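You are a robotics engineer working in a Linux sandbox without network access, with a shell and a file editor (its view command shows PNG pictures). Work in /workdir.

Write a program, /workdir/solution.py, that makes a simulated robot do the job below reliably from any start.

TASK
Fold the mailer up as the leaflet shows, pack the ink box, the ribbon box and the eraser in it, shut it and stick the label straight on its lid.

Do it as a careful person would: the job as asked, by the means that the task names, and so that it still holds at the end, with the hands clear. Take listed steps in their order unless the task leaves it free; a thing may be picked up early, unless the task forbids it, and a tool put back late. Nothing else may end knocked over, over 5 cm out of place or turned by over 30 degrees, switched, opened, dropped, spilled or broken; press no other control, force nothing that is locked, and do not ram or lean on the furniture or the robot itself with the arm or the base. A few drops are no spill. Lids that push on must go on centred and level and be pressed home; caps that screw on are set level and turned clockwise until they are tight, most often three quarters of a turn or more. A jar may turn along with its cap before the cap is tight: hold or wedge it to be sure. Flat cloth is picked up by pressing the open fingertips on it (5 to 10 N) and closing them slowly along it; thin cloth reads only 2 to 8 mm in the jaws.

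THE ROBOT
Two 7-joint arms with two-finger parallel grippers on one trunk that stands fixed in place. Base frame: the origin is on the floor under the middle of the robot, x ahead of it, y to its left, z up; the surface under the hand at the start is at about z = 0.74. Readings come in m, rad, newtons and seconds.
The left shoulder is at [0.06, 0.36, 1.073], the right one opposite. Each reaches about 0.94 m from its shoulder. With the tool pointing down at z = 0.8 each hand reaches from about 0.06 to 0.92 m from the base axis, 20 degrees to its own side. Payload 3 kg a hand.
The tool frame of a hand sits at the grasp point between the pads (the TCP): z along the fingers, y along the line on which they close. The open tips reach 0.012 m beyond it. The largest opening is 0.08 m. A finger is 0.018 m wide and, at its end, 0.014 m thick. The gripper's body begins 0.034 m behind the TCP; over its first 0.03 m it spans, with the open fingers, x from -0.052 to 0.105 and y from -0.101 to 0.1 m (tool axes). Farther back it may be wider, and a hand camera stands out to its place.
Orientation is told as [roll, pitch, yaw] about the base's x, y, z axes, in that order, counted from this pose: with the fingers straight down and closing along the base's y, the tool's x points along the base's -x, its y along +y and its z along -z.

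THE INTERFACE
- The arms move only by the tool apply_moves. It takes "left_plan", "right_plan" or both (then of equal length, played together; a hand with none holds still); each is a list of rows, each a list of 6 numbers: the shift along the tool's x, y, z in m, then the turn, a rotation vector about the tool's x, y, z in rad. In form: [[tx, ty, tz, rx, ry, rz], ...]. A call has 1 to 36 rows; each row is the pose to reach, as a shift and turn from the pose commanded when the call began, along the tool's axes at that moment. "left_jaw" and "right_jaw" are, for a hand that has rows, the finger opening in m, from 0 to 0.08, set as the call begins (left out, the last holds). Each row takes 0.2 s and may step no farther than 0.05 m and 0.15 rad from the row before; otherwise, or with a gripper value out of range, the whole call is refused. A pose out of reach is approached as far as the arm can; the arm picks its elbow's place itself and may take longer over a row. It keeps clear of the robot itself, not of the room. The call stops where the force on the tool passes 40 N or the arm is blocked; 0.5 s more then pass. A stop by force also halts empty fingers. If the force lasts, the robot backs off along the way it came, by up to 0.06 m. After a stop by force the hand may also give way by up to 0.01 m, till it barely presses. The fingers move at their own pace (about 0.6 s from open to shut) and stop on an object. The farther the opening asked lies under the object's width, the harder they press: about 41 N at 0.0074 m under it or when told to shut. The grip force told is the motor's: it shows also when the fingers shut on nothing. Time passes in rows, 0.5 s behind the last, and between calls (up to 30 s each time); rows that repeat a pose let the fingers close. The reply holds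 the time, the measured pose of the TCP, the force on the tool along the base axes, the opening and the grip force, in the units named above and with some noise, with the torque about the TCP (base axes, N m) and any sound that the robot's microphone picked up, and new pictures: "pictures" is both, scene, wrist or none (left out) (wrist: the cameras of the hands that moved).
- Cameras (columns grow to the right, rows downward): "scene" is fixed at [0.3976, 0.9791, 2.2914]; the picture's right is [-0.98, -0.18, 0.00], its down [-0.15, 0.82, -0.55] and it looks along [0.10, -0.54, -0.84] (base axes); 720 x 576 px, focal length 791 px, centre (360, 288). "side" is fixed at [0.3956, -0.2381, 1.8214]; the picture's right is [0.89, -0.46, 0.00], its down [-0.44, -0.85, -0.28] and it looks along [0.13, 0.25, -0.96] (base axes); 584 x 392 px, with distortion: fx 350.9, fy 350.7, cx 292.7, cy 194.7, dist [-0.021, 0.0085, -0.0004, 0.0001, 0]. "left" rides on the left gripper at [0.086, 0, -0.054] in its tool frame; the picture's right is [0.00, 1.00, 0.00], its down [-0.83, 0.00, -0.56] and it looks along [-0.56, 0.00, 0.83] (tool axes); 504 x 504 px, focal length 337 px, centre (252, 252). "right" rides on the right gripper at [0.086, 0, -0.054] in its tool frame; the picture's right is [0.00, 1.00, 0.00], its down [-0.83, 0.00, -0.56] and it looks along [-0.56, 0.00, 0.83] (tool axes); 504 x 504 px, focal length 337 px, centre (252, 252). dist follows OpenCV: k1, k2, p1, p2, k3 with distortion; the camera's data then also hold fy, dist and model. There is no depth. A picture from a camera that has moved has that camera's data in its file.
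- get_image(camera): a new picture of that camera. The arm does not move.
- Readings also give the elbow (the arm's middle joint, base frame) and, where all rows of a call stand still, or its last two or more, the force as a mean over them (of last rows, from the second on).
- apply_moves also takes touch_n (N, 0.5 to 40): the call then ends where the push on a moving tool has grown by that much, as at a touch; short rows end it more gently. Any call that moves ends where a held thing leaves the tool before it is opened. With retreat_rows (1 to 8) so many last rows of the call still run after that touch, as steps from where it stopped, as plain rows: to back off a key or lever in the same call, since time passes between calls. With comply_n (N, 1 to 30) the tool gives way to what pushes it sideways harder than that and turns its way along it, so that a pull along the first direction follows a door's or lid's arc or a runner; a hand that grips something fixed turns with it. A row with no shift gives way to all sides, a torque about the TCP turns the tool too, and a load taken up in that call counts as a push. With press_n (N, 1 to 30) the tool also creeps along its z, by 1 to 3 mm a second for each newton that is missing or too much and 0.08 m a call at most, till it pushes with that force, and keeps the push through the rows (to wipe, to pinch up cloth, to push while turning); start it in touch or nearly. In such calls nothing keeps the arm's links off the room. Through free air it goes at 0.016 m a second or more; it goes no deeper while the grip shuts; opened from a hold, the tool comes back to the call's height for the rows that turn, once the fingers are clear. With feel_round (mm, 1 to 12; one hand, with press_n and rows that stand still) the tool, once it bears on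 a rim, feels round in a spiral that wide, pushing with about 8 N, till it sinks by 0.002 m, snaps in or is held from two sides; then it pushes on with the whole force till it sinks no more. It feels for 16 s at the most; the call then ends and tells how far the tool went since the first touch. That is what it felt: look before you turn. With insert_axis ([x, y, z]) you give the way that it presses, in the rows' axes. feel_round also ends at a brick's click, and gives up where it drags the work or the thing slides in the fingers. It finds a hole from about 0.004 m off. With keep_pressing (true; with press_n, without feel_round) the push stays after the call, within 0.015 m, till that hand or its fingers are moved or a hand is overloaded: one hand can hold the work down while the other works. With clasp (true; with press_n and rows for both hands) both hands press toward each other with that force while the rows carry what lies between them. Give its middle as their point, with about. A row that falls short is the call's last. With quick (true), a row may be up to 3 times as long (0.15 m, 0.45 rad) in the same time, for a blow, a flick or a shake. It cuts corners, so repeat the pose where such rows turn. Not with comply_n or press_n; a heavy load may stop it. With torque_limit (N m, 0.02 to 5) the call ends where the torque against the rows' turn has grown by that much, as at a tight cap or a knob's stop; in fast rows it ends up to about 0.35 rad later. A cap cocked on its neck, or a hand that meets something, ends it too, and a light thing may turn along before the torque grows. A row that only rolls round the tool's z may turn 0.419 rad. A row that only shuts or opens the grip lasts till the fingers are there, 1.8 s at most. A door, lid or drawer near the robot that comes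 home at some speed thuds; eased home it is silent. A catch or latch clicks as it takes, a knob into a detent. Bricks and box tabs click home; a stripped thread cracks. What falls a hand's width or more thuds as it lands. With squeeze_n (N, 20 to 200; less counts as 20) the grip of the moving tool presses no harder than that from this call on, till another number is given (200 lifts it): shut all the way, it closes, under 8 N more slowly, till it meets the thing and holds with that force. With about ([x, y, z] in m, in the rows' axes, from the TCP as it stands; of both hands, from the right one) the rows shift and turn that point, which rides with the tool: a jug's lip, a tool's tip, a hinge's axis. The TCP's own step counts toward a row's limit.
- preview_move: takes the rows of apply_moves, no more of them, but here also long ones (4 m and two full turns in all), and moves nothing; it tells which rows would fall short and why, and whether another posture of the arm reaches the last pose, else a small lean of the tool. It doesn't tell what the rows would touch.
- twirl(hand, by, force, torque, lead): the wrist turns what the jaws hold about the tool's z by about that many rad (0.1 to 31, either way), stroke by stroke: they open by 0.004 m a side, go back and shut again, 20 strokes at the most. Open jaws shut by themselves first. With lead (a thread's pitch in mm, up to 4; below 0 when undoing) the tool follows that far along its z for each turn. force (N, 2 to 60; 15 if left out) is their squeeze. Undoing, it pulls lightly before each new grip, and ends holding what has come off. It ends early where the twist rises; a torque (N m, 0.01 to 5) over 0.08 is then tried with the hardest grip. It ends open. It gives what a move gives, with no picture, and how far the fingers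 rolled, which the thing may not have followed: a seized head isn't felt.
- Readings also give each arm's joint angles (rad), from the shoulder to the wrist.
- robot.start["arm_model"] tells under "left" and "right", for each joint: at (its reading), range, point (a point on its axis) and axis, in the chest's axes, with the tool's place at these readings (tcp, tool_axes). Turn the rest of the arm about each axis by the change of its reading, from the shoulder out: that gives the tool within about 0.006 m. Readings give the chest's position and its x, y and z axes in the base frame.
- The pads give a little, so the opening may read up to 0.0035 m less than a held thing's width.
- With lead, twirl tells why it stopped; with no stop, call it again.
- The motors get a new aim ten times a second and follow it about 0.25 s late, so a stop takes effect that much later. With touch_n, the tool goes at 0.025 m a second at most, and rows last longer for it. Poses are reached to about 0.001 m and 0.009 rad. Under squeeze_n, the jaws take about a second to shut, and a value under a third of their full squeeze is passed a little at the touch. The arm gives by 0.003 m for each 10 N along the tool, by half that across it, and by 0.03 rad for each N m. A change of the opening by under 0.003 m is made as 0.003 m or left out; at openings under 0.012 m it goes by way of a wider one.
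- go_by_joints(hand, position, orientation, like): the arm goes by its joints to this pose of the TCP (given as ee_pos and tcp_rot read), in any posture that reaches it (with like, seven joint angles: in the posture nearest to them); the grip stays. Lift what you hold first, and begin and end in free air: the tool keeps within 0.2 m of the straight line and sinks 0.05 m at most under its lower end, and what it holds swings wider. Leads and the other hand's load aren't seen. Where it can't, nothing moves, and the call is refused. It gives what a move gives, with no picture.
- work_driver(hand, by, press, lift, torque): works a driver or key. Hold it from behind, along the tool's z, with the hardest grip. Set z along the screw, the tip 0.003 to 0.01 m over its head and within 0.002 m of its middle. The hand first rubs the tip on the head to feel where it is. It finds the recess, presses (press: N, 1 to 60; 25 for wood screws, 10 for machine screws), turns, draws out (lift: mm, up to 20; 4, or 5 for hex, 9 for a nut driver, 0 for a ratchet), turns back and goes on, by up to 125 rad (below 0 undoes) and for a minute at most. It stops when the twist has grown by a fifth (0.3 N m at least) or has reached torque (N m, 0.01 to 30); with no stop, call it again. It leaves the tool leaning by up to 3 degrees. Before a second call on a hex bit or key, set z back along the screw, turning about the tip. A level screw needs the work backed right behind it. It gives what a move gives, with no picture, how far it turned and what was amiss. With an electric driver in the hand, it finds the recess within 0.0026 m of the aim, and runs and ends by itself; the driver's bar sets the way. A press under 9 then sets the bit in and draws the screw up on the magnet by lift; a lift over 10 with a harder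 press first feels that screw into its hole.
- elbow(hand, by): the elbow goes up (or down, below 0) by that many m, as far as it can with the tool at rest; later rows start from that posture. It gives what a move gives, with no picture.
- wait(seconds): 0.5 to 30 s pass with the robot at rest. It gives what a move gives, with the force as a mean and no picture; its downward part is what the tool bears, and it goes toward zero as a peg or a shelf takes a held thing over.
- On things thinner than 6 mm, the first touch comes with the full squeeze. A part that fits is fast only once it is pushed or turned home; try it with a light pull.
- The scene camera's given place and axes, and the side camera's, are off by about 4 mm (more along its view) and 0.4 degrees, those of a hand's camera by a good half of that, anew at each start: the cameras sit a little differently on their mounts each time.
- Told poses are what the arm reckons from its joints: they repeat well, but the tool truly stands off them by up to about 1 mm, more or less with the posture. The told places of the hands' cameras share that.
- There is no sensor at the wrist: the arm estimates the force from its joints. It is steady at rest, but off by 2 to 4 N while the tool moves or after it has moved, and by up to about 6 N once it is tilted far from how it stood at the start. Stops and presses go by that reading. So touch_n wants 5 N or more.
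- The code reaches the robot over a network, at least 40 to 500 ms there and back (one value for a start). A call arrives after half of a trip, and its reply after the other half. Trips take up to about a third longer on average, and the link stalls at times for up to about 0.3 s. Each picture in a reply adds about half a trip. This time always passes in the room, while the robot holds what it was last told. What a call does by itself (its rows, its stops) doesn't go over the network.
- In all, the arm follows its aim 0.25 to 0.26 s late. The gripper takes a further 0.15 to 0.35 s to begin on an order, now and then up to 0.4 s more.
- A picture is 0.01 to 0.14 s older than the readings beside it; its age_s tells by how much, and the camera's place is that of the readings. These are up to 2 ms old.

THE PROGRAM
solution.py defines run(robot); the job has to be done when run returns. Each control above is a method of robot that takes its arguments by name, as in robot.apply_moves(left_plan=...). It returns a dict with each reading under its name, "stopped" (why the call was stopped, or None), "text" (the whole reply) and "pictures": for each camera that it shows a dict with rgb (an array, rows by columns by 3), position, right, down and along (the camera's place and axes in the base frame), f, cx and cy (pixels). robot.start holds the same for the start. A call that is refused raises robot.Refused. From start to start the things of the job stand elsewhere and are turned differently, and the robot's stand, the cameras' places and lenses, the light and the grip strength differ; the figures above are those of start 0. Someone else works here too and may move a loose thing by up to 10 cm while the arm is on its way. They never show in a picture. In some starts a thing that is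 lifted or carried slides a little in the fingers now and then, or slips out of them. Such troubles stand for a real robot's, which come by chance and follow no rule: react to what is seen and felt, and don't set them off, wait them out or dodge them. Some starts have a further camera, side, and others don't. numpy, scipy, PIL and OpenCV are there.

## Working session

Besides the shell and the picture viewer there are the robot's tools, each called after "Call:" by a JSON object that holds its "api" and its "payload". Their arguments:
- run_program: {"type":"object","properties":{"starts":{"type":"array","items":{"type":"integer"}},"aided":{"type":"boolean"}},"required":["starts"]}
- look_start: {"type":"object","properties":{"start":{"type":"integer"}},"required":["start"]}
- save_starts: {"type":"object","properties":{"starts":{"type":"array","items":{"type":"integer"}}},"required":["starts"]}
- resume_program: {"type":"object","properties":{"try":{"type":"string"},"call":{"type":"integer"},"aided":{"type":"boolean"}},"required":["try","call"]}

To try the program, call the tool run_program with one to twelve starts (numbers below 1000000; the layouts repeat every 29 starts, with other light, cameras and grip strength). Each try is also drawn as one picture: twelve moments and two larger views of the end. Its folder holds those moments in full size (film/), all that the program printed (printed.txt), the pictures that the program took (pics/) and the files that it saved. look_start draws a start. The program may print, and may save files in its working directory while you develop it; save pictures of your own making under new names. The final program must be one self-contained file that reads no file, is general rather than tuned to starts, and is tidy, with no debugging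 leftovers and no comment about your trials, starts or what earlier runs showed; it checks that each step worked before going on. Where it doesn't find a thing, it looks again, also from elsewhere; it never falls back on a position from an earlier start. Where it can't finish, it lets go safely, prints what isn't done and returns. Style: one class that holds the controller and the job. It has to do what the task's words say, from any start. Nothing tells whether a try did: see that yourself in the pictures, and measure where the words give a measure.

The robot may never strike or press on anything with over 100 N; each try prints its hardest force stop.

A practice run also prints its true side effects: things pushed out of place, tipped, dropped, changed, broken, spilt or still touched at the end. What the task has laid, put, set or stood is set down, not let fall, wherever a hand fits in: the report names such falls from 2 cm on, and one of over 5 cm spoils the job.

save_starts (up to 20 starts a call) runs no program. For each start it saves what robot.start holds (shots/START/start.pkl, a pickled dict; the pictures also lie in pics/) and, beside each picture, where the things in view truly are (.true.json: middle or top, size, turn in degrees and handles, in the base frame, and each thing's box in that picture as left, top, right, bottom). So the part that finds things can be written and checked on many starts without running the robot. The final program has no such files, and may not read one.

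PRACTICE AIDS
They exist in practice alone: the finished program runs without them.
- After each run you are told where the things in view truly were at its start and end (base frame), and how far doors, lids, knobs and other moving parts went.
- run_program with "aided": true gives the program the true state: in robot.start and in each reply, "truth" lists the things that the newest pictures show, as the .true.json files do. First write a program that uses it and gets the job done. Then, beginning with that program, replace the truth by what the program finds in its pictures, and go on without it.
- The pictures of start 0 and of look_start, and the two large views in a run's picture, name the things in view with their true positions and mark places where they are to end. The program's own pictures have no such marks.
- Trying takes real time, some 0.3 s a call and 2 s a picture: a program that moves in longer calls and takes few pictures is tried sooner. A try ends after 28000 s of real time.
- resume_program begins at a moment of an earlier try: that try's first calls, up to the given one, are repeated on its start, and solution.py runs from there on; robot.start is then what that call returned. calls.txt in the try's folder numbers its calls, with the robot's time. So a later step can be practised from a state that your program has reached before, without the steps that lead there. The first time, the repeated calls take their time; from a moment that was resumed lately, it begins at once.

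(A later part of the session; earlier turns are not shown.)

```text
truly, at the start (base frame, m): mailer middle [0.488, 0.113, 0.741], turned 155.0 degrees; ink box middle [0.525, 0.386, 0.749], turned -8.0 degrees; mailer inside top [0.486, 0.109, 0.743], turned 155.0 degrees; ribbon box middle [0.374, 0.342, 0.748], turned 57.0 degrees; eraser middle [0.431, -0.217, 0.748], turned 18.0 degrees; label middle [0.549, -0.191, 0.799], turned -124.0 degrees; label feeder middle [0.58, -0.212, 0.775], turned -124.0 degrees; mailer left lid wing middle [0.513, -0.074, 0.741], turned to 0.0 degrees (shut 90.0, open 0.0); mailer left back ear middle [0.556, -0.006, 0.741], turned to 0.0 degrees (shut 90.0, open 0.0); mailer lid middle [0.42, -0.03, 0.741], turned to -0.0 degrees (shut 90.0, open 0.0); mailer tuck flap middle [0.389, -0.098, 0.741], turned to -0.0 degrees (shut 90.0, open 0.0); mailer back wall middle [0.454, 0.04, 0.741], turned to -0.0 degrees (shut 90.0, open 0.0); mailer left outer wall middle [0.598, 0.061, 0.741], turned to -0.0 degrees (shut 90.0, open 0.0); mailer left wall top middle [0.627, 0.048, 0.741], turned to -0.0 degrees (shut 90.0, open 0.0); mailer left inner wall middle [0.655, 0.035, 0.741], turned to -0.0 degrees (shut 90.0, open 0.0); mailer front wall middle [0.521, 0.185, 0.741], turned to 0.0 degrees (shut 90.0, open 0.0)
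truly, at the end (base frame, m): mailer middle [0.466, 0.16, 0.741], turned -82.0 degrees; ink box middle [0.462, 0.202, 0.752], turned 8.0 degrees; mailer inside top [0.47, 0.161, 0.743], turned -82.0 degrees; ribbon box middle [0.474, 0.119, 0.751], turned 7.0 degrees; eraser middle [0.475, 0.158, 0.751], turned 8.0 degrees; label middle [0.469, 0.14, 0.798], turned -82.0 degrees; label feeder middle [0.58, -0.212, 0.775], turned -124.0 degrees; mailer left wall top middle [0.454, 0.249, 0.799], turned to 90.4 degrees (shut 90.0, open 0.0); mailer left outer wall middle [0.453, 0.253, 0.77], turned to 89.5 degrees (shut 90.0, open 0.0); mailer left back ear middle [0.482, 0.253, 0.768], turned to 89.4 degrees (shut 90.0, open 0.0); mailer left inner wall middle [0.454, 0.246, 0.771], turned to 88.9 degrees (shut 90.0, open 0.0); mailer left lid wing middle [0.457, 0.237, 0.776], turned to 103.2 degrees (shut 90.0, open 0.0); mailer left front ear middle [0.425, 0.245, 0.769], turned to 89.4 degrees (shut 90.0, open 0.0)
truly, parts that move: mailer left lid wing turns from 90 (shut) to 0 (open) degrees: 0 at the start, 0 to 172 on the way, 103.2 at the end; mailer left back ear turns from 90 (shut) to 0 (open) degrees: 0 at the start, -0.1 to 146.5 on the way, 89.4 at the end; mailer lid turns from 90 (shut) to 0 (open) degrees: -0 at the start, -57.8 to 91.5 on the way, 91.5 at the end; mailer tuck flap turns from 90 (shut) to 0 (open) degrees: -0 at the start, -2.6 to 111.1 on the way, 88 at the end; mailer back wall turns from 90 (shut) to 0 (open) degrees: -0 at the start, -0 to 91.3 on the way, 91.2 at the end; mailer left outer wall turns from 90 (shut) to 0 (open) degrees: -0 at the start, -0 to 90.5 on the way, 89.5 at the end; mailer left wall top turns from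 90 (shut) to 0 (open) degrees: -0 at the start, -0.5 to 92.2 on the way, 90.4 at the end; mailer left inner wall turns from 90 (shut) to 0 (open) degrees: -0 at the start, -0 to 154.4 on the way, 88.9 at the end
trouble: the eraser was not caught
trouble: nothing was felt where the card should be
done

start 392: the program ran to its end; ended at 1372 s after 593 calls; force stops 0; side effects: none; picture: runs/158_start392/film.png
truly, at the start (base frame, m): mailer middle [0.635, -0.078, 0.741], turned -13.0 degrees; ink box middle [0.465, 0.262, 0.749], turned 158.0 degrees; mailer inside top [0.636, -0.074, 0.743], turned -13.0 degrees; ribbon box middle [0.469, 0.087, 0.748], turned -119.0 degrees; eraser middle [0.552, -0.285, 0.748], turned 77.0 degrees; label middle [0.681, -0.296, 0.799], turned -111.0 degrees; mailer left lid wing middle [0.57, 0.1, 0.741], turned to 0.0 degrees (shut 90.0, open 0.0); mailer left back ear middle [0.543, 0.024, 0.741], turned to 0.0 degrees (shut 90.0, open 0.0); mailer lid middle [0.67, 0.077, 0.741], turned to -0.0 degrees (shut 90.0, open 0.0); mailer left wall top middle [0.485, -0.043, 0.741], turned to -0.0 degrees (shut 90.0, open 0.0); mailer left outer wall middle [0.516, -0.05, 0.741], turned to -0.0 degrees (shut 90.0, open 0.0); mailer tuck flap middle [0.687, 0.149, 0.741], turned to -0.0 degrees (shut 90.0, open 0.0); mailer back wall middle [0.653, 0.0, 0.741], turned to -0.0 degrees (shut 90.0, open 0.0); mailer left inner wall middle [0.455, -0.036, 0.741], turned to -0.0 degrees (shut 90.0, open 0.0); label feeder middle [0.716, -0.309, 0.775], turned -111.0 degrees; mailer front wall middle [0.617, -0.155, 0.741], turned to 0.0 degrees (shut 90.0, open 0.0)
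truly, at the end (base frame, m): mailer middle [0.509, 0.036, 0.741], turned -83.0 degrees; ink box middle [0.51, 0.077, 0.752], turned -172.0 degrees; mailer inside top [0.513, 0.037, 0.743], turned -83.0 degrees; ribbon box middle [0.516, -0.008, 0.751], turned 7.0 degrees; eraser middle [0.514, 0.032, 0.751], turned 7.0 degrees; label middle [0.515, 0.016, 0.798], turned -82.0 degrees; label feeder middle [0.716, -0.309, 0.775], turned -111.0 degrees; mailer left wall top middle [0.497, 0.126, 0.799], turned to 87.2 degrees (shut 90.0, open 0.0); mailer left outer wall middle [0.497, 0.129, 0.77], turned to 89.5 degrees (shut 90.0, open 0.0); mailer left back ear middle [0.526, 0.129, 0.768], turned to 89.4 degrees (shut 90.0, open 0.0); mailer left inner wall middle [0.498, 0.122, 0.771], turned to 92.0 degrees (shut 90.0, open 0.0); mailer left front ear middle [0.468, 0.122, 0.769], turned to 89.4 degrees (shut 90.0, open 0.0); mailer left lid wing middle [0.5, 0.113, 0.776], turned to 103.2 degrees (shut 90.0, open 0.0); mailer right wall top middle [0.521, -0.053, 0.799], turned to 89.0 degrees (shut 90.0, open 0.0); mailer right front ear middle [0.492, -0.057, 0.769], turned to 89.4 degrees (shut 90.0, open 0.0); mailer right outer wall middle [0.521, -0.056, 0.77], turned to 89.5 degrees (shut 90.0, open 0.0)
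truly, parts that move: mailer left lid wing turns from 90 (shut) to 0 (open) degrees: 0 at the start, 0 to 172 on the way, 103.2 at the end; mailer left back ear turns from 90 (shut) to 0 (open) degrees: 0 at the start, -1.3 to 146.6 on the way, 89.4 at the end; mailer lid turns from 90 (shut) to 0 (open) degrees: -0 at the start, -58.2 to 91.5 on the way, 91.5 at the end; mailer left wall top turns from 90 (shut) to 0 (open) degrees: -0 at the start, -0.5 to 89.8 on the way, 87.2 at the end; mailer left outer wall turns from 90 (shut) to 0 (open) degrees: -0 at the start, -0.1 to 90.5 on the way, 89.5 at the end; mailer tuck flap turns from 90 (shut) to 0 (open) degrees: -0 at the start, -2.7 to 113.5 on the way, 88 at the end; mailer back wall turns from 90 (shut) to 0 (open) degrees: -0 at the start, -0 to 91.4 on the way, 91.2 at the end; mailer left inner wall turns from 90 (shut) to 0 (open) degrees: -0 at the start, -0 to 154.5 on the way, 92 at the end
done

start 393: the program ran to its end; ended at 793 s after 360 calls; force stops 1, the hardest at 40 N; side effects: none; picture: runs/158_start393/film.png
truly, at the start (base frame, m): mailer middle [0.454, -0.014, 0.741], turned -85.0 degrees; ink box middle [0.584, 0.256, 0.749], turned -146.0 degrees; mailer inside top [0.458, -0.014, 0.743], turned -85.0 degrees; ribbon box middle [0.611, 0.391, 0.748], turned 67.0 degrees; eraser middle [0.57, -0.343, 0.748], turned -16.0 degrees; label middle [0.652, -0.261, 0.799], turned -79.0 degrees; mailer left inner wall middle [0.439, 0.17, 0.741], turned to -0.0 degrees (shut 90.0, open 0.0); label feeder middle [0.689, -0.254, 0.775], turned -79.0 degrees; mailer left wall top middle [0.441, 0.139, 0.741], turned to -0.0 degrees (shut 90.0, open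 0.0); mailer left back ear middle [0.523, 0.104, 0.741], turned to 0.0 degrees (shut 90.0, open 0.0); mailer left lid wing middle [0.604, 0.101, 0.741], turned to 0.0 degrees (shut 90.0, open 0.0); mailer right inner wall middle [0.469, -0.198, 0.741], turned to -0.0 degrees (shut 90.0, open 0.0); mailer left outer wall middle [0.444, 0.108, 0.741], turned to -0.0 degrees (shut 90.0, open 0.0); mailer right wall top middle [0.467, -0.167, 0.741], turned to -0.0 degrees (shut 90.0, open 0.0); mailer right back ear middle [0.542, -0.12, 0.741], turned to 0.0 degrees (shut 90.0, open 0.0); mailer right outer wall middle [0.464, -0.136, 0.741], turned to -0.0 degrees (shut 90.0, open 0.0)
truly, at the end (base frame, m): mailer middle [0.484, 0.071, 0.789], turned -88.0 degrees; ink box middle [0.671, 0.3, 0.749], turned -146.0 degrees; mailer inside top [0.487, 0.071, 0.786], turned -88.0 degrees; ribbon box middle [0.611, 0.391, 0.748], turned 67.0 degrees; eraser middle [0.57, -0.343, 0.748], turned -16.0 degrees; label middle [0.652, -0.261, 0.799], turned -79.0 degrees; mailer right front ear middle [0.503, -0.019, 0.826], turned to 89.4 degrees (shut 90.0, open 0.0); mailer right wall top middle [0.541, -0.018, 0.809], turned to 87.8 degrees (shut 90.0, open 0.0); mailer right outer wall middle [0.515, -0.022, 0.799], turned to 89.5 degrees (shut 90.0, open 0.0); mailer front wall middle [0.493, 0.071, 0.847], turned to 89.9 degrees (shut 90.0, open 0.0); mailer right inner wall middle [0.515, -0.015, 0.799], turned to 91.4 degrees (shut 90.0, open 0.0); mailer left inner wall middle [0.533, 0.173, 0.808], turned to 73.8 degrees (shut 90.0, open 0.0); mailer left wall top middle [0.525, 0.2, 0.806], turned to 45.2 degrees (shut 90.0, open 0.0); mailer left front ear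 middle [0.496, 0.162, 0.826], turned to 86.2 degrees (shut 90.0, open 0.0); mailer left outer wall middle [0.501, 0.182, 0.797], turned to 51.5 degrees (shut 90.0, open 0.0); mailer right back ear middle [0.524, -0.018, 0.771], turned to 89.4 degrees (shut 90.0, open 0.0)
truly, parts that move: mailer left inner wall turns from 90 (shut) to 0 (open) degrees: -0 at the start, -0 to 154.6 on the way, 73.8 at the end; mailer left wall top turns from 90 (shut) to 0 (open) degrees: -0 at the start, -1.5 to 91.5 on the way, 45.2 at the end; mailer left back ear turns from 90 (shut) to 0 (open) degrees: 0 at the start, -1.4 to 148.5 on the way, 88.2 at the end; mailer left lid wing turns from 90 (shut) to 0 (open) degrees: 0 at the start, 0 to 0 on the way, 0 at the end; mailer right inner wall turns from 90 (shut) to 0 (open) degrees: -0 at the start, -0.1 to 154.5 on the way, 91.4 at the end; mailer left outer wall turns from 90 (shut) to 0 (open) degrees: -0 at the start, -0 to 90.5 on the way, 51.5 at the end; mailer right wall top turns from 90 (shut) to 0 (open) degrees: -0 at the start, -0.5 to 89.8 on the way, 87.8 at the end; mailer right back ear turns from 90 (shut) to 0 (open) degrees: 0 at the start, -1.8 to 148.7 on the way, 89.4 at the end
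trouble: the mailer does not look as it should
trouble: the mailer does not look as it should
not done: roll sides, pack items, shut lid, stick label

start 394: the program ran to its end; ended at 1236 s after 569 calls; force stops 0; side effects: none; picture: runs/158_start394/film.png
truly, at the start (base frame, m): mailer middle [0.514, 0.064, 0.741], turned -177.0 degrees; ink box middle [0.388, 0.25, 0.749], turned 12.0 degrees; mailer inside top [0.514, 0.06, 0.743], turned -177.0 degrees; ribbon box middle [0.536, 0.371, 0.748], turned 109.0 degrees; eraser middle [0.383, -0.298, 0.748], turned 40.0 degrees; label middle [0.53, -0.31, 0.799], turned -90.0 degrees; mailer tuck flap middle [0.527, -0.169, 0.741], turned to -0.0 degrees (shut 90.0, open 0.0); mailer lid middle [0.523, -0.094, 0.741], turned to -0.0 degrees (shut 90.0, open 0.0); mailer left lid wing middle [0.625, -0.089, 0.741], turned to 0.0 degrees (shut 90.0, open 0.0); mailer back wall middle [0.518, -0.016, 0.741], turned to -0.0 degrees (shut 90.0, open 0.0); mailer right lid wing middle [0.42, -0.1, 0.741], turned to 0.0 degrees (shut 90.0, open 0.0); label feeder middle [0.567, -0.31, 0.775], turned -90.0 degrees; mailer left back ear middle [0.63, -0.009, 0.741], turned to 0.0 degrees (shut 90.0, open 0.0); mailer right back ear middle [0.406, -0.021, 0.741], turned to 0.0 degrees (shut 90.0, open 0.0); mailer left front ear middle [0.622, 0.148, 0.741], turned to -0.0 degrees (shut 90.0, open 0.0); mailer front wall middle [0.51, 0.144, 0.741], turned to 0.0 degrees (shut 90.0, open 0.0)
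truly, at the end (base frame, m): mailer middle [0.48, 0.061, 0.741], turned -85.0 degrees; ink box middle [0.479, 0.102, 0.752], turned 5.0 degrees; mailer inside top [0.484, 0.061, 0.743], turned -85.0 degrees; ribbon box middle [0.484, 0.019, 0.751], turned -176.0 degrees; eraser middle [0.488, 0.06, 0.751], turned 5.0 degrees; label middle [0.482, 0.041, 0.798], turned -86.0 degrees; label feeder middle [0.567, -0.31, 0.775], turned -90.0 degrees; mailer left wall top middle [0.473, 0.151, 0.799], turned to 86.6 degrees (shut 90.0, open 0.0); mailer left outer wall middle [0.473, 0.154, 0.77], turned to 89.5 degrees (shut 90.0, open 0.0); mailer left back ear middle [0.502, 0.153, 0.768], turned to 89.4 degrees (shut 90.0, open 0.0); mailer left inner wall middle [0.474, 0.147, 0.771], turned to 92.6 degrees (shut 90.0, open 0.0); mailer left front ear middle [0.444, 0.149, 0.769], turned to 89.4 degrees (shut 90.0, open 0.0); mailer left lid wing middle [0.475, 0.138, 0.776], turned to 103.2 degrees (shut 90.0, open 0.0); mailer right wall top middle [0.487, -0.029, 0.799], turned to 86.4 degrees (shut 90.0, open 0.0); mailer right outer wall middle [0.488, -0.032, 0.77], turned to 89.5 degrees (shut 90.0, open 0.0); mailer right front ear middle [0.458, -0.031, 0.769], turned to 89.4 degrees (shut 90.0, open 0.0)
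truly, parts that move: mailer tuck flap turns from 90 (shut) to 0 (open) degrees: -0 at the start, -2.6 to 113.4 on the way, 88 at the end; mailer lid turns from 90 (shut) to 0 (open) degrees: -0 at the start, -57.7 to 91.5 on the way, 91.5 at the end; mailer left lid wing turns from 90 (shut) to 0 (open) degrees: 0 at the start, 0 to 172 on the way, 103.2 at the end; mailer back wall turns from 90 (shut) to 0 (open) degrees: -0 at the start, -0 to 91.3 on the way, 91.2 at the end; mailer right lid wing turns from 90 (shut) to 0 (open) degrees: 0 at the start, -0.2 to 172 on the way, 92.7 at the end; mailer left back ear turns from 90 (shut) to 0 (open) degrees: 0 at the start, -0.6 to 148.3 on the way, 89.4 at the end; mailer right back ear turns from 90 (shut) to 0 (open) degrees: 0 at the start, -0.6 to 145.1 on the way, 89.4 at the end; mailer left front ear turns from 90 (shut) to 0 (open) degrees: -0 at the start, -34.3 to 145.6 on the way, 89.4 at the end
done

start 395: the program ran to its end; ended at 1425 s after 604 calls; force stops 0; side effects: none; picture: runs/158_start395/film.png
truly, at the start (base frame, m): mailer middle [0.45, -0.082, 0.741], turned -54.0 degrees; ink box middle [0.52, 0.305, 0.749], turned -77.0 degrees; mailer inside top [0.454, -0.079, 0.743], turned -54.0 degrees; ribbon box middle [0.592, 0.185, 0.748], turned 103.0 degrees; eraser middle [0.362, -0.421, 0.748], turned -58.0 degrees; label middle [0.535, -0.395, 0.799], turned -76.0 degrees; label feeder middle [0.572, -0.386, 0.775], turned -76.0 degrees; mailer left lid wing middle [0.519, 0.094, 0.741], turned to 0.0 degrees (shut 90.0, open 0.0); mailer tuck flap middle [0.639, 0.055, 0.741], turned to -0.0 degrees (shut 90.0, open 0.0); mailer left back ear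 middle [0.448, 0.055, 0.741], turned to 0.0 degrees (shut 90.0, open 0.0); mailer lid middle [0.579, 0.011, 0.741], turned to -0.0 degrees (shut 90.0, open 0.0); mailer right inner wall middle [0.558, -0.232, 0.741], turned to -0.0 degrees (shut 90.0, open 0.0); mailer back wall middle [0.515, -0.035, 0.741], turned to -0.0 degrees (shut 90.0, open 0.0); mailer right wall top middle [0.54, -0.207, 0.741], turned to -0.0 degrees (shut 90.0, open 0.0); mailer right front ear middle [0.452, -0.219, 0.741], turned to -0.0 degrees (shut 90.0, open 0.0); mailer left wall top middle [0.36, 0.043, 0.741], turned to -0.0 degrees (shut 90.0, open 0.0)
truly, at the end (base frame, m): mailer middle [0.488, 0.035, 0.741], turned -86.0 degrees; ink box middle [0.491, 0.076, 0.752], turned 4.0 degrees; mailer inside top [0.492, 0.035, 0.743], turned -86.0 degrees; ribbon box middle [0.496, -0.008, 0.751], turned -176.0 degrees; eraser middle [0.497, 0.032, 0.751], turned 5.0 degrees; label middle [0.49, 0.013, 0.798], turned -85.0 degrees; label feeder middle [0.573, -0.386, 0.775], turned -76.0 degrees; mailer left wall top middle [0.481, 0.125, 0.799], turned to 89.3 degrees (shut 90.0, open 0.0); mailer left outer wall middle [0.481, 0.128, 0.77], turned to 89.5 degrees (shut 90.0, open 0.0); mailer left back ear middle [0.51, 0.127, 0.768], turned to 89.4 degrees (shut 90.0, open 0.0); mailer left inner wall middle [0.481, 0.121, 0.771], turned to 90.0 degrees (shut 90.0, open 0.0); mailer left front ear middle [0.452, 0.122, 0.769], turned to 89.4 degrees (shut 90.0, open 0.0); mailer left lid wing middle [0.483, 0.112, 0.776], turned to 103.2 degrees (shut 90.0, open 0.0); mailer right wall top middle [0.495, -0.055, 0.799], turned to 87.2 degrees (shut 90.0, open 0.0); mailer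 right outer wall middle [0.495, -0.059, 0.77], turned to 89.5 degrees (shut 90.0, open 0.0); mailer right front ear middle [0.465, -0.058, 0.769], turned to 89.4 degrees (shut 90.0, open 0.0)
truly, parts that move: mailer left lid wing turns from 90 (shut) to 0 (open) degrees: 0 at the start, 0 to 172 on the way, 103.2 at the end; mailer tuck flap turns from 90 (shut) to 0 (open) degrees: -0 at the start, -2.7 to 113.6 on the way, 88 at the end; mailer left back ear turns from 90 (shut) to 0 (open) degrees: 0 at the start, 0 to 147.8 on the way, 89.4 at the end; mailer lid turns from 90 (shut) to 0 (open) degrees: -0 at the start, -58 to 91.5 on the way, 91.5 at the end; mailer right inner wall turns from 90 (shut) to 0 (open) degrees: -0 at the start, -0.1 to 154.5 on the way, 92.1 at the end; mailer back wall turns from 90 (shut) to 0 (open) degrees: -0 at the start, -0 to 91.3 on the way, 91.2 at the end; mailer right wall top turns from 90 (shut) to 0 (open) degrees: -0 at the start, -1.4 to 90.4 on the way, 87.2 at the end; mailer right front ear turns from 90 (shut) to 0 (open) degrees: -0 at the start, -34 to 145.3 on the way, 89.4 at the end
trouble: the eraser was not caught
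done

start 396: the program ran to its end; ended at 1133 s after 549 calls; force stops 0; side effects: none; picture: runs/158_start396/film.png
truly, at the start (base frame, m): mailer middle [0.508, -0.154, 0.741], turned -111.0 degrees; ink box middle [0.475, 0.297, 0.749], turned 147.0 degrees; mailer inside top [0.512, -0.155, 0.743], turned -111.0 degrees; ribbon box middle [0.425, 0.112, 0.748], turned -18.0 degrees; eraser middle [0.513, -0.454, 0.748], turned -138.0 degrees; label middle [0.645, -0.428, 0.799], turned -75.0 degrees; mailer right inner wall middle [0.441, -0.326, 0.741], turned to -0.0 degrees (shut 90.0, open 0.0); label feeder middle [0.681, -0.418, 0.775], turned -75.0 degrees; mailer right wall top middle [0.452, -0.297, 0.741], turned to -0.0 degrees (shut 90.0, open 0.0); mailer right back ear middle [0.541, -0.287, 0.741], turned to 0.0 degrees (shut 90.0, open 0.0); mailer right lid wing middle [0.619, -0.307, 0.741], turned to 0.0 degrees (shut 90.0, open 0.0); mailer right outer wall middle [0.464, -0.268, 0.741], turned to -0.0 degrees (shut 90.0, open 0.0); mailer left inner wall middle [0.576, 0.018, 0.741], turned to -0.0 degrees (shut 90.0, open 0.0); mailer right front ear middle [0.394, -0.23, 0.741], turned to -0.0 degrees (shut 90.0, open 0.0); mailer left wall top middle [0.564, -0.011, 0.741], turned to -0.0 degrees (shut 90.0, open 0.0); mailer back wall middle [0.583, -0.183, 0.741], turned to -0.0 degrees (shut 90.0, open 0.0)
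truly, at the end (base frame, m): mailer middle [0.495, 0.039, 0.741], turned -85.0 degrees; ink box middle [0.495, 0.08, 0.752], turned -175.0 degrees; mailer inside top [0.499, 0.039, 0.743], turned -85.0 degrees; ribbon box middle [0.502, -0.005, 0.751], turned 4.0 degrees; eraser middle [0.503, 0.033, 0.751], turned -175.0 degrees; label middle [0.498, 0.02, 0.798], turned -86.0 degrees; label feeder middle [0.681, -0.418, 0.775], turned -75.0 degrees; mailer left wall top middle [0.488, 0.129, 0.799], turned to 87.7 degrees (shut 90.0, open 0.0); mailer left outer wall middle [0.488, 0.132, 0.77], turned to 89.5 degrees (shut 90.0, open 0.0); mailer left back ear middle [0.517, 0.131, 0.768], turned to 89.4 degrees (shut 90.0, open 0.0); mailer left inner wall middle [0.489, 0.125, 0.771], turned to 91.5 degrees (shut 90.0, open 0.0); mailer left front ear middle [0.459, 0.126, 0.769], turned to 89.4 degrees (shut 90.0, open 0.0); mailer left lid wing middle [0.49, 0.116, 0.776], turned to 103.3 degrees (shut 90.0, open 0.0); mailer right wall top middle [0.503, -0.051, 0.799], turned to 86.8 degrees (shut 90.0, open 0.0); mailer right outer wall middle [0.503, -0.055, 0.77], turned to 89.5 degrees (shut 90.0, open 0.0); mailer right front ear middle [0.473, -0.054, 0.769], turned to 89.4 degrees (shut 90.0, open 0.0)
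truly, parts that move: mailer right inner wall turns from 90 (shut) to 0 (open) degrees: -0 at the start, -0.1 to 154.5 on the way, 92.5 at the end; mailer right wall top turns from 90 (shut) to 0 (open) degrees: -0 at the start, -1.6 to 89.9 on the way, 86.8 at the end; mailer right back ear turns from 90 (shut) to 0 (open) degrees: 0 at the start, -0.6 to 146.4 on the way, 89.4 at the end; mailer right lid wing turns from 90 (shut) to 0 (open) degrees: 0 at the start, -0.6 to 172 on the way, 91.8 at the end; mailer right outer wall turns from 90 (shut) to 0 (open) degrees: -0 at the start, -0 to 90.5 on the way, 89.5 at the end; mailer left inner wall turns from 90 (shut) to 0 (open) degrees: -0 at the start, -0 to 154.6 on the way, 91.5 at the end; mailer right front ear turns from 90 (shut) to 0 (open) degrees: -0 at the start, -32.3 to 148.3 on the way, 89.4 at the end; mailer left wall top turns from 90 (shut) to 0 (open) degrees: -0 at the start, -1.6 to 89.9 on the way, 87.7 at the end
done

start 397: the program ran to its end; ended at 1224 s after 576 calls; force stops 0; side effects: none; picture: runs/158_start397/film.png
truly, at the start (base frame, m): mailer middle [0.679, 0.073, 0.741], turned 75.0 degrees; ink box middle [0.432, 0.384, 0.749], turned -138.0 degrees; mailer inside top [0.676, 0.074, 0.743], turned 75.0 degrees; ribbon box middle [0.682, 0.363, 0.748], turned 106.0 degrees; eraser middle [0.42, -0.148, 0.748], turned -71.0 degrees; label middle [0.51, -0.316, 0.799], turned -57.0 degrees; mailer left inner wall middle [0.63, -0.105, 0.741], turned to -0.0 degrees (shut 90.0, open 0.0); mailer left wall top middle [0.639, -0.075, 0.741], turned to -0.0 degrees (shut 90.0, open 0.0); mailer left outer wall middle [0.647, -0.044, 0.741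], turned to -0.0 degrees (shut 90.0, open 0.0); mailer left front ear middle [0.725, -0.056, 0.741], turned to -0.0 degrees (shut 90.0, open 0.0); mailer left back ear middle [0.574, -0.014, 0.741], turned to 0.0 degrees (shut 90.0, open 0.0); label feeder middle [0.541, -0.296, 0.775], turned -57.0 degrees; mailer right lid wing middle [0.554, 0.214, 0.741], turned to 0.0 degrees (shut 90.0, open 0.0); mailer right back ear middle [0.633, 0.202, 0.741], turned to 0.0 degrees (shut 90.0, open 0.0); mailer front wall middle [0.756, 0.052, 0.741], turned to 0.0 degrees (shut 90.0, open 0.0); mailer left lid wing middle [0.499, 0.016, 0.741], turned to 0.0 degrees (shut 90.0, open 0.0)
truly, at the end (base frame, m): mailer middle [0.507, 0.094, 0.741], turned -84.0 degrees; ink box middle [0.508, 0.135, 0.752], turned -173.0 degrees; mailer inside top [0.511, 0.094, 0.743], turned -84.0 degrees; ribbon box middle [0.513, 0.052, 0.751], turned -174.0 degrees; eraser middle [0.516, 0.092, 0.751], turned -174.0 degrees; label middle [0.509, 0.074, 0.798], turned -84.0 degrees; label feeder middle [0.541, -0.296, 0.775], turned -57.0 degrees; mailer left wall top middle [0.497, 0.183, 0.799], turned to 89.1 degrees (shut 90.0, open 0.0); mailer left outer wall middle [0.497, 0.187, 0.77], turned to 89.5 degrees (shut 90.0, open 0.0); mailer left back ear middle [0.526, 0.186, 0.768], turned to 89.4 degrees (shut 90.0, open 0.0); mailer left inner wall middle [0.498, 0.179, 0.771], turned to 90.2 degrees (shut 90.0, open 0.0); mailer left lid wing middle [0.5, 0.17, 0.776], turned to 103.2 degrees (shut 90.0, open 0.0)
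truly, parts that move: mailer left inner wall turns from 90 (shut) to 0 (open) degrees: -0 at the start, -0 to 154.5 on the way, 90.2 at the end; mailer left wall top turns from 90 (shut) to 0 (open) degrees: -0 at the start, -1.6 to 91.1 on the way, 89.1 at the end; mailer left outer wall turns from 90 (shut) to 0 (open) degrees: -0 at the start, -0 to 90.4 on the way, 89.5 at the end; mailer left front ear turns from 90 (shut) to 0 (open) degrees: -0 at the start, -42.3 to 144 on the way, 89.4 at the end; mailer left back ear turns from 90 (shut) to 0 (open) degrees: 0 at the start, 0 to 147.5 on the way, 89.4 at the end; mailer right lid wing turns from 90 (shut) to 0 (open) degrees: 0 at the start, 0 to 172 on the way, 93.4 at the end; mailer right back ear turns from 90 (shut) to 0 (open) degrees: 0 at the start, 0 to 146.3 on the way, 89.4 at the end; mailer front wall turns from 90 (shut) to 0 (open) degrees: 0 at the start, 0 to 153.1 on the way, 89.3 at the end
done

start 398: the program ran to its end; ended at 1397 s after 620 calls; force stops 1, the hardest at 40 N; side effects: none; picture: runs/158_start398/film.png
truly, at the start (base frame, m): mailer middle [0.463, -0.05, 0.741], turned -19.0 degrees; ink box middle [0.431, 0.293, 0.749], turned -175.0 degrees; mailer inside top [0.465, -0.046, 0.743], turned -19.0 degrees; ribbon box middle [0.598, 0.248, 0.748], turned -90.0 degrees; eraser middle [0.61, -0.281, 0.748], turned -3.0 degrees; label middle [0.481, -0.416, 0.799], turned -74.0 degrees; label feeder middle [0.517, -0.406, 0.775], turned -74.0 degrees; mailer tuck flap middle [0.538, 0.171, 0.741], turned to -0.0 degrees (shut 90.0, open 0.0); mailer lid middle [0.514, 0.1, 0.741], turned to -0.0 degrees (shut 90.0, open 0.0);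 mailer left lid wing middle [0.417, 0.133, 0.741], turned to 0.0 degrees (shut 90.0, open 0.0); mailer right front ear middle [0.545, -0.16, 0.741], turned to -0.0 degrees (shut 90.0, open 0.0); mailer back wall middle [0.489, 0.026, 0.741], turned to -0.0 degrees (shut 90.0, open 0.0); mailer right lid wing middle [0.612, 0.068, 0.741], turned to 0.0 degrees (shut 90.0, open 0.0); mailer left back ear middle [0.382, 0.06, 0.741], turned to 0.0 degrees (shut 90.0, open 0.0); mailer right back ear middle [0.595, -0.012, 0.741], turned to 0.0 degrees (shut 90.0, open 0.0); mailer right inner wall middle [0.638, -0.109, 0.741], turned to -0.0 degrees (shut 90.0, open 0.0)
truly, at the end (base frame, m): mailer middle [0.47, 0.055, 0.741], turned -86.0 degrees; ink box middle [0.468, 0.095, 0.752], turned -177.0 degrees; mailer inside top [0.474, 0.055, 0.743], turned -86.0 degrees; ribbon box middle [0.477, 0.013, 0.751], turned 5.0 degrees; eraser middle [0.477, 0.052, 0.751], turned -176.0 degrees; label middle [0.473, 0.036, 0.798], turned -86.0 degrees; mailer right wall top middle [0.476, -0.035, 0.799], turned to 87.2 degrees (shut 90.0, open 0.0); mailer left inner wall middle [0.462, 0.166, 0.793], turned to 74.6 degrees (shut 90.0, open 0.0); mailer left wall top middle [0.461, 0.192, 0.781], turned to 47.7 degrees (shut 90.0, open 0.0); mailer right lid wing middle [0.479, -0.022, 0.776], turned to 103.1 degrees (shut 90.0, open 0.0); mailer right back ear middle [0.506, -0.033, 0.769], turned to 89.4 degrees (shut 90.0, open 0.0); mailer right outer wall middle [0.476, -0.039, 0.77], turned to 89.5 degrees (shut 90.0, open 0.0); mailer right inner wall middle [0.475, -0.031, 0.771], turned to 92.1 degrees (shut 90.0, open 0.0); mailer left back ear middle [0.494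, 0.15, 0.769], turned to 82.1 degrees (shut 90.0, open 0.0); mailer left lid wing middle [0.469, 0.132, 0.776], turned to 103.2 degrees (shut 90.0, open 0.0); mailer right front ear middle [0.446, -0.037, 0.769], turned to 89.4 degrees (shut 90.0, open 0.0)
truly, parts that move: mailer tuck flap turns from 90 (shut) to 0 (open) degrees: -0 at the start, -2.5 to 112.3 on the way, 84.1 at the end; mailer lid turns from 90 (shut) to 0 (open) degrees: -0 at the start, -58.2 to 95.5 on the way, 95 at the end; mailer left lid wing turns from 90 (shut) to 0 (open) degrees: 0 at the start, 0 to 172 on the way, 103.2 at the end; mailer right front ear turns from 90 (shut) to 0 (open) degrees: -0 at the start, -44 to 147.9 on the way, 89.4 at the end; mailer back wall turns from 90 (shut) to 0 (open) degrees: -0 at the start, -0 to 90.8 on the way, 87.6 at the end; mailer right lid wing turns from 90 (shut) to 0 (open) degrees: 0 at the start, -0.7 to 172 on the way, 103.1 at the end; mailer left back ear turns from 90 (shut) to 0 (open) degrees: 0 at the start, -0.5 to 145.9 on the way, 82.1 at the end; mailer right back ear turns from 90 (shut) to 0 (open) degrees: 0 at the start, -0.4 to 145.8 on the way, 89.4 at the end
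trouble: the step did not work
not done: stick label

start 399: the program ran to its end; ended at 1273 s after 601 calls; force stops 0; side effects: none; picture: runs/158_start399/film.png
truly, at the start (base frame, m): mailer middle [0.475, -0.057, 0.741], turned -82.0 degrees; ink box middle [0.33, 0.28, 0.749], turned 89.0 degrees; mailer inside top [0.479, -0.056, 0.743], turned -82.0 degrees; ribbon box middle [0.523, 0.218, 0.748], turned -14.0 degrees; eraser middle [0.287, -0.267, 0.748], turned -151.0 degrees; label middle [0.377, -0.411, 0.799], turned -88.0 degrees; mailer left lid wing middle [0.619, 0.066, 0.741], turned to 0.0 degrees (shut 90.0, open 0.0); mailer left back ear middle [0.538, 0.065, 0.741], turned to 0.0 degrees (shut 90.0, open 0.0); mailer right inner wall middle [0.5, -0.24, 0.741], turned to -0.0 degrees (shut 90.0, open 0.0); mailer right wall top middle [0.496, -0.209, 0.741], turned to -0.0 degrees (shut 90.0, open 0.0); mailer right back ear middle [0.568, -0.158, 0.741], turned to 0.0 degrees (shut 90.0, open 0.0); mailer left inner wall middle [0.45, 0.126, 0.741], turned to -0.0 degrees (shut 90.0, open 0.0); mailer left wall top middle [0.455, 0.095, 0.741], turned to -0.0 degrees (shut 90.0, open 0.0); mailer right outer wall middle [0.492, -0.178, 0.741], turned to -0.0 degrees (shut 90.0, open 0.0); mailer right lid wing middle [0.647, -0.137, 0.741], turned to 0.0 degrees (shut 90.0, open 0.0); mailer left outer wall middle [0.459, 0.064, 0.741], turned to -0.0 degrees (shut 90.0, open 0.0)
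truly, at the end (base frame, m): mailer middle [0.445, 0.036, 0.741], turned -86.0 degrees; ink box middle [0.444, 0.075, 0.752], turned -175.0 degrees; mailer inside top [0.449, 0.036, 0.743], turned -86.0 degrees; ribbon box middle [0.452, -0.008, 0.751], turned 4.0 degrees; eraser middle [0.453, 0.035, 0.751], turned -175.0 degrees; label middle [0.445, 0.015, 0.798], turned -85.0 degrees; label feeder middle [0.415, -0.41, 0.775], turned -88.0 degrees; mailer left wall top middle [0.438, 0.126, 0.799], turned to 87.4 degrees (shut 90.0, open 0.0); mailer left outer wall middle [0.437, 0.129, 0.77], turned to 89.5 degrees (shut 90.0, open 0.0); mailer left back ear middle [0.466, 0.128, 0.768], turned to 89.4 degrees (shut 90.0, open 0.0); mailer left inner wall middle [0.438, 0.122, 0.771], turned to 91.9 degrees (shut 90.0, open 0.0); mailer left lid wing middle [0.44, 0.113, 0.776], turned to 103.2 degrees (shut 90.0, open 0.0); mailer left front ear middle [0.408, 0.123, 0.769], turned to 89.4 degrees (shut 90.0, open 0.0); mailer right wall top middle [0.451, -0.054, 0.799], turned to 87.3 degrees (shut 90.0, open 0.0); mailer right outer wall middle [0.452, -0.058, 0.77], turned to 89.5 degrees (shut 90.0, open 0.0); mailer right back ear middle [0.48, -0.052, 0.768], turned to 89.4 degrees (shut 90.0, open 0.0)
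truly, parts that move: mailer left lid wing turns from 90 (shut) to 0 (open) degrees: 0 at the start, 0 to 172 on the way, 103.2 at the end; mailer left back ear turns from 90 (shut) to 0 (open) degrees: 0 at the start, -1.3 to 148.9 on the way, 89.4 at the end; mailer right inner wall turns from 90 (shut) to 0 (open) degrees: -0 at the start, -0.1 to 154.5 on the way, 91.9 at the end; mailer right wall top turns from 90 (shut) to 0 (open) degrees: -0 at the start, -1.5 to 90 on the way, 87.3 at the end; mailer right back ear turns from 90 (shut) to 0 (open) degrees: 0 at the start, -1.9 to 146.3 on the way, 89.4 at the end; mailer left inner wall turns from 90 (shut) to 0 (open) degrees: -0 at the start, -0 to 154.6 on the way, 91.9 at the end; mailer left wall top turns from 90 (shut) to 0 (open) degrees: -0 at the start, -1.5 to 89.7 on the way, 87.4 at the end; mailer right outer wall turns from 90 (shut) to 0 (open) degrees: -0 at the start, -0 to 90.4 on the way, 89.5 at the end
done
```

```bash
cd /workdir; cat dev/lt.sh; ls runs/158_start390; for s in 390 393 398; do echo == $s; grep -n -i 'stopp\|click' runs/158_start$s/calls.txt | cut -c1-260 | head -20; done; head -c 1500 runs/158_start390/calls.txt
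```

```text
#!/bin/bash
sed -E 's/ q[-0-9.,]+//g; s/ L(be|fe|i|o|r|w)=[-0-9]+//g; s/ (tuck|Rw|Rbe|Rfe|front|lid|Ro)=[-0-9]+//g; s/ [0-9]+s [a-z_0-9.]+//; s/STOP stopped in//' /workdir/runs/$1/log.txt | sed -n ${2:-1},${3:-999}p | cut -c1-170
calls.txt
film
film.png
pics
printed.txt
solution.py
== 390
== 393
== 398
1 2.1 s apply_moves
2 3.6 s apply_moves
3 5.2 s apply_moves
4 6.7 s apply_moves
5 7.7 s apply_moves
6 10.3 s apply_moves
7 11.8 s apply_moves
8 13.8 s apply_moves
9 15.2 s apply_moves
10 16.2 s apply_moves
11 21.3 s apply_moves
12 22.7 s go_by_joints
13 24.2 s apply_moves
14 27.2 s apply_moves
15 28.6 s apply_moves
16 29.7 s apply_moves
17 31.9 s apply_moves
18 33.9 s apply_moves
19 36.3 s apply_moves
20 39.3 s apply_moves
21 41.0 s apply_moves
22 43.2 s apply_moves
23 45.0 s apply_moves
24 46.5 s apply_moves
25 50.4 s apply_moves
26 51.8 s apply_moves
27 52.9 s apply_moves
28 55.3 s apply_moves
29 57.6 s apply_moves
30 60.0 s apply_moves
31 62.8 s apply_moves
32 64.4 s apply_moves
33 66.6 s apply_moves
34 68.5 s apply_moves
35 71.6 s apply_moves
36 73.0 s apply_moves
37 75.7 s apply_moves
38 77.2 s apply_moves
39 78.2 s apply_moves
40 80.5 s apply_moves
41 82.5 s apply_moves
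42 85.0 s apply_moves
43 88.8 s apply_moves
44 90.4 s apply_moves
45 92.6 s apply_moves
46 94.5 s apply_moves
47 97.3 s apply_moves
48 98.7 s apply_moves
49 100.4 s apply_moves
50 101.8 s apply_moves
51 102.8 s apply_moves
52 105.3 s apply_moves
53 106.7 s apply_moves
54 109.5 s apply_moves
55 111.7 s go_by_joints
56 113.2 s apply_moves
57 114.2 s apply_moves
58 119.0 s apply_moves
59 120.6 s apply_moves
60 123.9 s apply_moves
61 125.5 s go_by_joints
62 127.4 s apply_moves
63 128.4 s apply_moves
64 131.2 s apply_moves
65 133.7 s apply_moves
66 135.5 s apply_moves
67 140.8 s apply_moves
68 142.0 s apply_m
```

```bash
cd /workdir; sed -n 1,140p src/e_fold.py
```

```text
    # ---------------------------------------------------------------- working on the mailer
    # The steps are written for the right hand as the main one; they are mirrored when the left hand leads.

    def lead(self, name):
        self.main, self.other = name, PARTNER[name]

    def placed(self, local):
        """The world pose for one given in the mailer's frame."""
        sign = SIGN[self.main]
        return self.base @ np.diag([sign, 1, 1, 1]) @ local @ np.diag([1, sign, 1, 1])

    def local(self, target):
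        sign = SIGN[self.main]
        return np.diag([sign, 1, 1, 1]) @ np.linalg.inv(self.base) @ target @ np.diag([1, sign, 1, 1])

    def tip(self, name):
        return self.local(self.measured(name))[:3, 3]

    def force(self, name):
        force = self.reading.get(name + '_mean force', self.reading[name + '_wrist_force'])
        return self.base[:3, :3].T @ force * (SIGN[self.main], 1, 1)

    def go(self, name, *path, **options):
        """Moves one hand through poses in the mailer's frame."""
        return self.move({name: [self.placed(target) for target in path]}, **options)

    def fly(self, name, *path, **options):
        """The same through free air, where the hand may swerve."""
        self.glide(name, [self.placed(target) for target in path], step=30, **options)

    def approach(self, name, target, height=110, jaw=None):
        self.travel(name, self.placed(target), height, jaw)

    def nudge(self, name, shift, **options):
        return self.go(name, pose(shift) @ self.local(self.aim[name]), **options)

    def lift(self, name, height):
        """Eases off what the hand presses on and goes up."""
        above = self.roomy(name, raised(self.measured(name), height))
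        try:
            self.move({name: [raised(self.measured(name), 3)]}, step=4, rest=0)
        except RuntimeError as trouble:
            print('lifting on after:', trouble)
        self.settle({name: above})

    def feel(self, name, direction, force, first, stiffness, limit):
        """Creeps in a direction until the hand pushes with `force`. Returns the force that the hand then feels."""
        before, gone, step = self.force(name), 0, first
        while gone <= limit:
            self.nudge(name, step * np.array(direction), step=1.5, rest=3)
            gone += step
            felt = self.force(name) - before
            push = -felt @ direction
            if push > 0.8 * force:
                return felt
            step = (force - push) / stiffness if push > 2 else np.clip(force / stiffness, 2, 4)
        raise RuntimeError('nothing was felt where the card should be')

    def hold_down(self, name, force):
        """Presses the card below the fingertips onto the table and stays."""
        x, y, z = self.feel(name, (0, 0, -1), force, first=8, stiffness=2, limit=25)
        self.nudge(name, (x / 5, y / 5, (z - force) / 2 - np.hypot(x, y) / 4), step=3, rest=2)

    def hold_flap(self, name, lean=3):
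        """Holds the blank down by the flat side flap on the hand's own side."""
        sign = 1 if name == self.main else -1
        self.approach(name, pose([178 * sign, 0, 10], hand(90 - 90 * sign, lean)), jaw=70)
        self.hold_down(name, 21)

    def bite(self, name, at, direction, reach, force):
        """Sets the back of a finger, posed by at(distance from the hinge, height), against the edge of a flat panel.
        Returns the height just over the table and the distance that keeps up the push."""
        self.go(name, *[at(reach - 14, height) for height in (16, 10, 7, 5.5, 4.6, 3.9, 3.2, 2.6, 2, 1.4)], rest=2)
        floor = self.tip(name)[2] - CARD + 0.9
        self.go(name, at(reach - 10, 7), at(reach + 7, 7), at(reach + 7, floor + 2), at(reach + 6, floor + 0.8),
                at(reach + 4, floor + 0.3), step=6, rest=2)
        floor += np.clip(floor + 0.3 - self.tip(name)[2], -0.8, 0.8)
        self.go(name, at(reach + 3, floor), rest=2)
        self.feel(name, direction, force, first=3, stiffness=3, limit=12)
        return floor, reach - (self.local(self.aim[name]) - at(reach, floor))[:3, 3] @ direction

    def watch(self):
        """Views of the mailer from both sides."""
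        for name in self.in_turn(self.base[1, 3]):
            self.travel(name, self.base @ self.viewpoint((40 * SIGN[name], 40, 30), hand(90 - 90 * SIGN[name]), 340),
                        height=190, jaw=80)
        return self.look()

    def inspect(self, expected, loose=(), rivals=None):
        """Looks at the mailer and measures its place and its `expected` and `loose` hinges. The expected hinges may
        also be folded less, down to flat, or else stand as in one of the `rivals`. Returns the worst shortfall."""
        hinges, earlier = [*loose, *expected], {hinge: self.angle[hinge] for hinge in loose}
        rivals = rivals or [{hinge: guess} for hinge, angle in expected.items() for guess in np.linspace(0, angle, 8)]
        for attempt in range(3):
            self.angle.update(expected)
            views = self.watch()
            if attempt:
                self.base = climb(lambda place: self.overlap(views, place, {}), self.base, (20, 8, 3))
            self.fit(views, hinges, windows=(16, 16, 10, 10))
            for rival in rivals:
                doubt = 0.3 * sum(abs(angle - expected[hinge]) for hinge, angle in rival.items())
                for state in (rival, {**earlier, **rival}):
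                    if self.overlap(views, self.base, state) - doubt > self.overlap(views, self.base, {}):
                        self.angle.update(state)
            agreement = self.fit(views, hinges, windows=(10, 10, 6, 6, 4, 4, 4))
            self.mark('inspect %.2f ' % agreement + ' '.join('%s=%.0f' % (ab(h), self.angle[h]) for h in hinges) + ' |')
            if agreement > 0.6 - 0.1 * attempt:
                return max([angle - self.angle[hinge] for hinge, angle in expected.items()], default=0)
        raise RuntimeError('the mailer does not look as it should')

    def calibrate(self):
        """Finds how the cameras sit on the hands, from views of the flat blank from several sides."""
        views = []
        for name in HANDS:
            self.lead(name)
            self.withdraw(self.other)
            for target, turn in (((0, 40, 0), hand(-165)), ((250, 40, 0), hand(-90, -20))):
                self.approach(name, self.viewpoint(target, turn, 330), jaw=80)
                views += self.look([name])
        views += self.watch()
        return self.fit(views, calibrate=True, windows=(12, 12, 8, 8, 6, 6, 4, 4, 4, 4)) > 0.5

    def fold_front(self):
        """Lifts the front wall by its edge and creases it well beyond upright."""
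        self.lead('right')

        def edge(distance, height):
            return pose([55, -51.5 - distance, height], hand(0), (0, -16, 0))

        def face(distance, height, lean=0):
            return pose([55, -51.5 - distance, height], hand(-90, lean), (-9, 0, 0))

        self.approach('right', pose([150, -140, 90], hand(0)), jaw=4)
        self.approach('left', pose([-20, 60, 100], hand(90, 25)), jaw=80)
        self.go('left', pose([-20, 21, 13], hand(90, 25)))
        self.hold_down('left', 21)
        floor = 0.8
        if self.angle['front'] < 9:
            self.go('right', edge(63, 30))
            floor, radius = self.bite('right', edge, (0, 1, 0), 56, 8)
```

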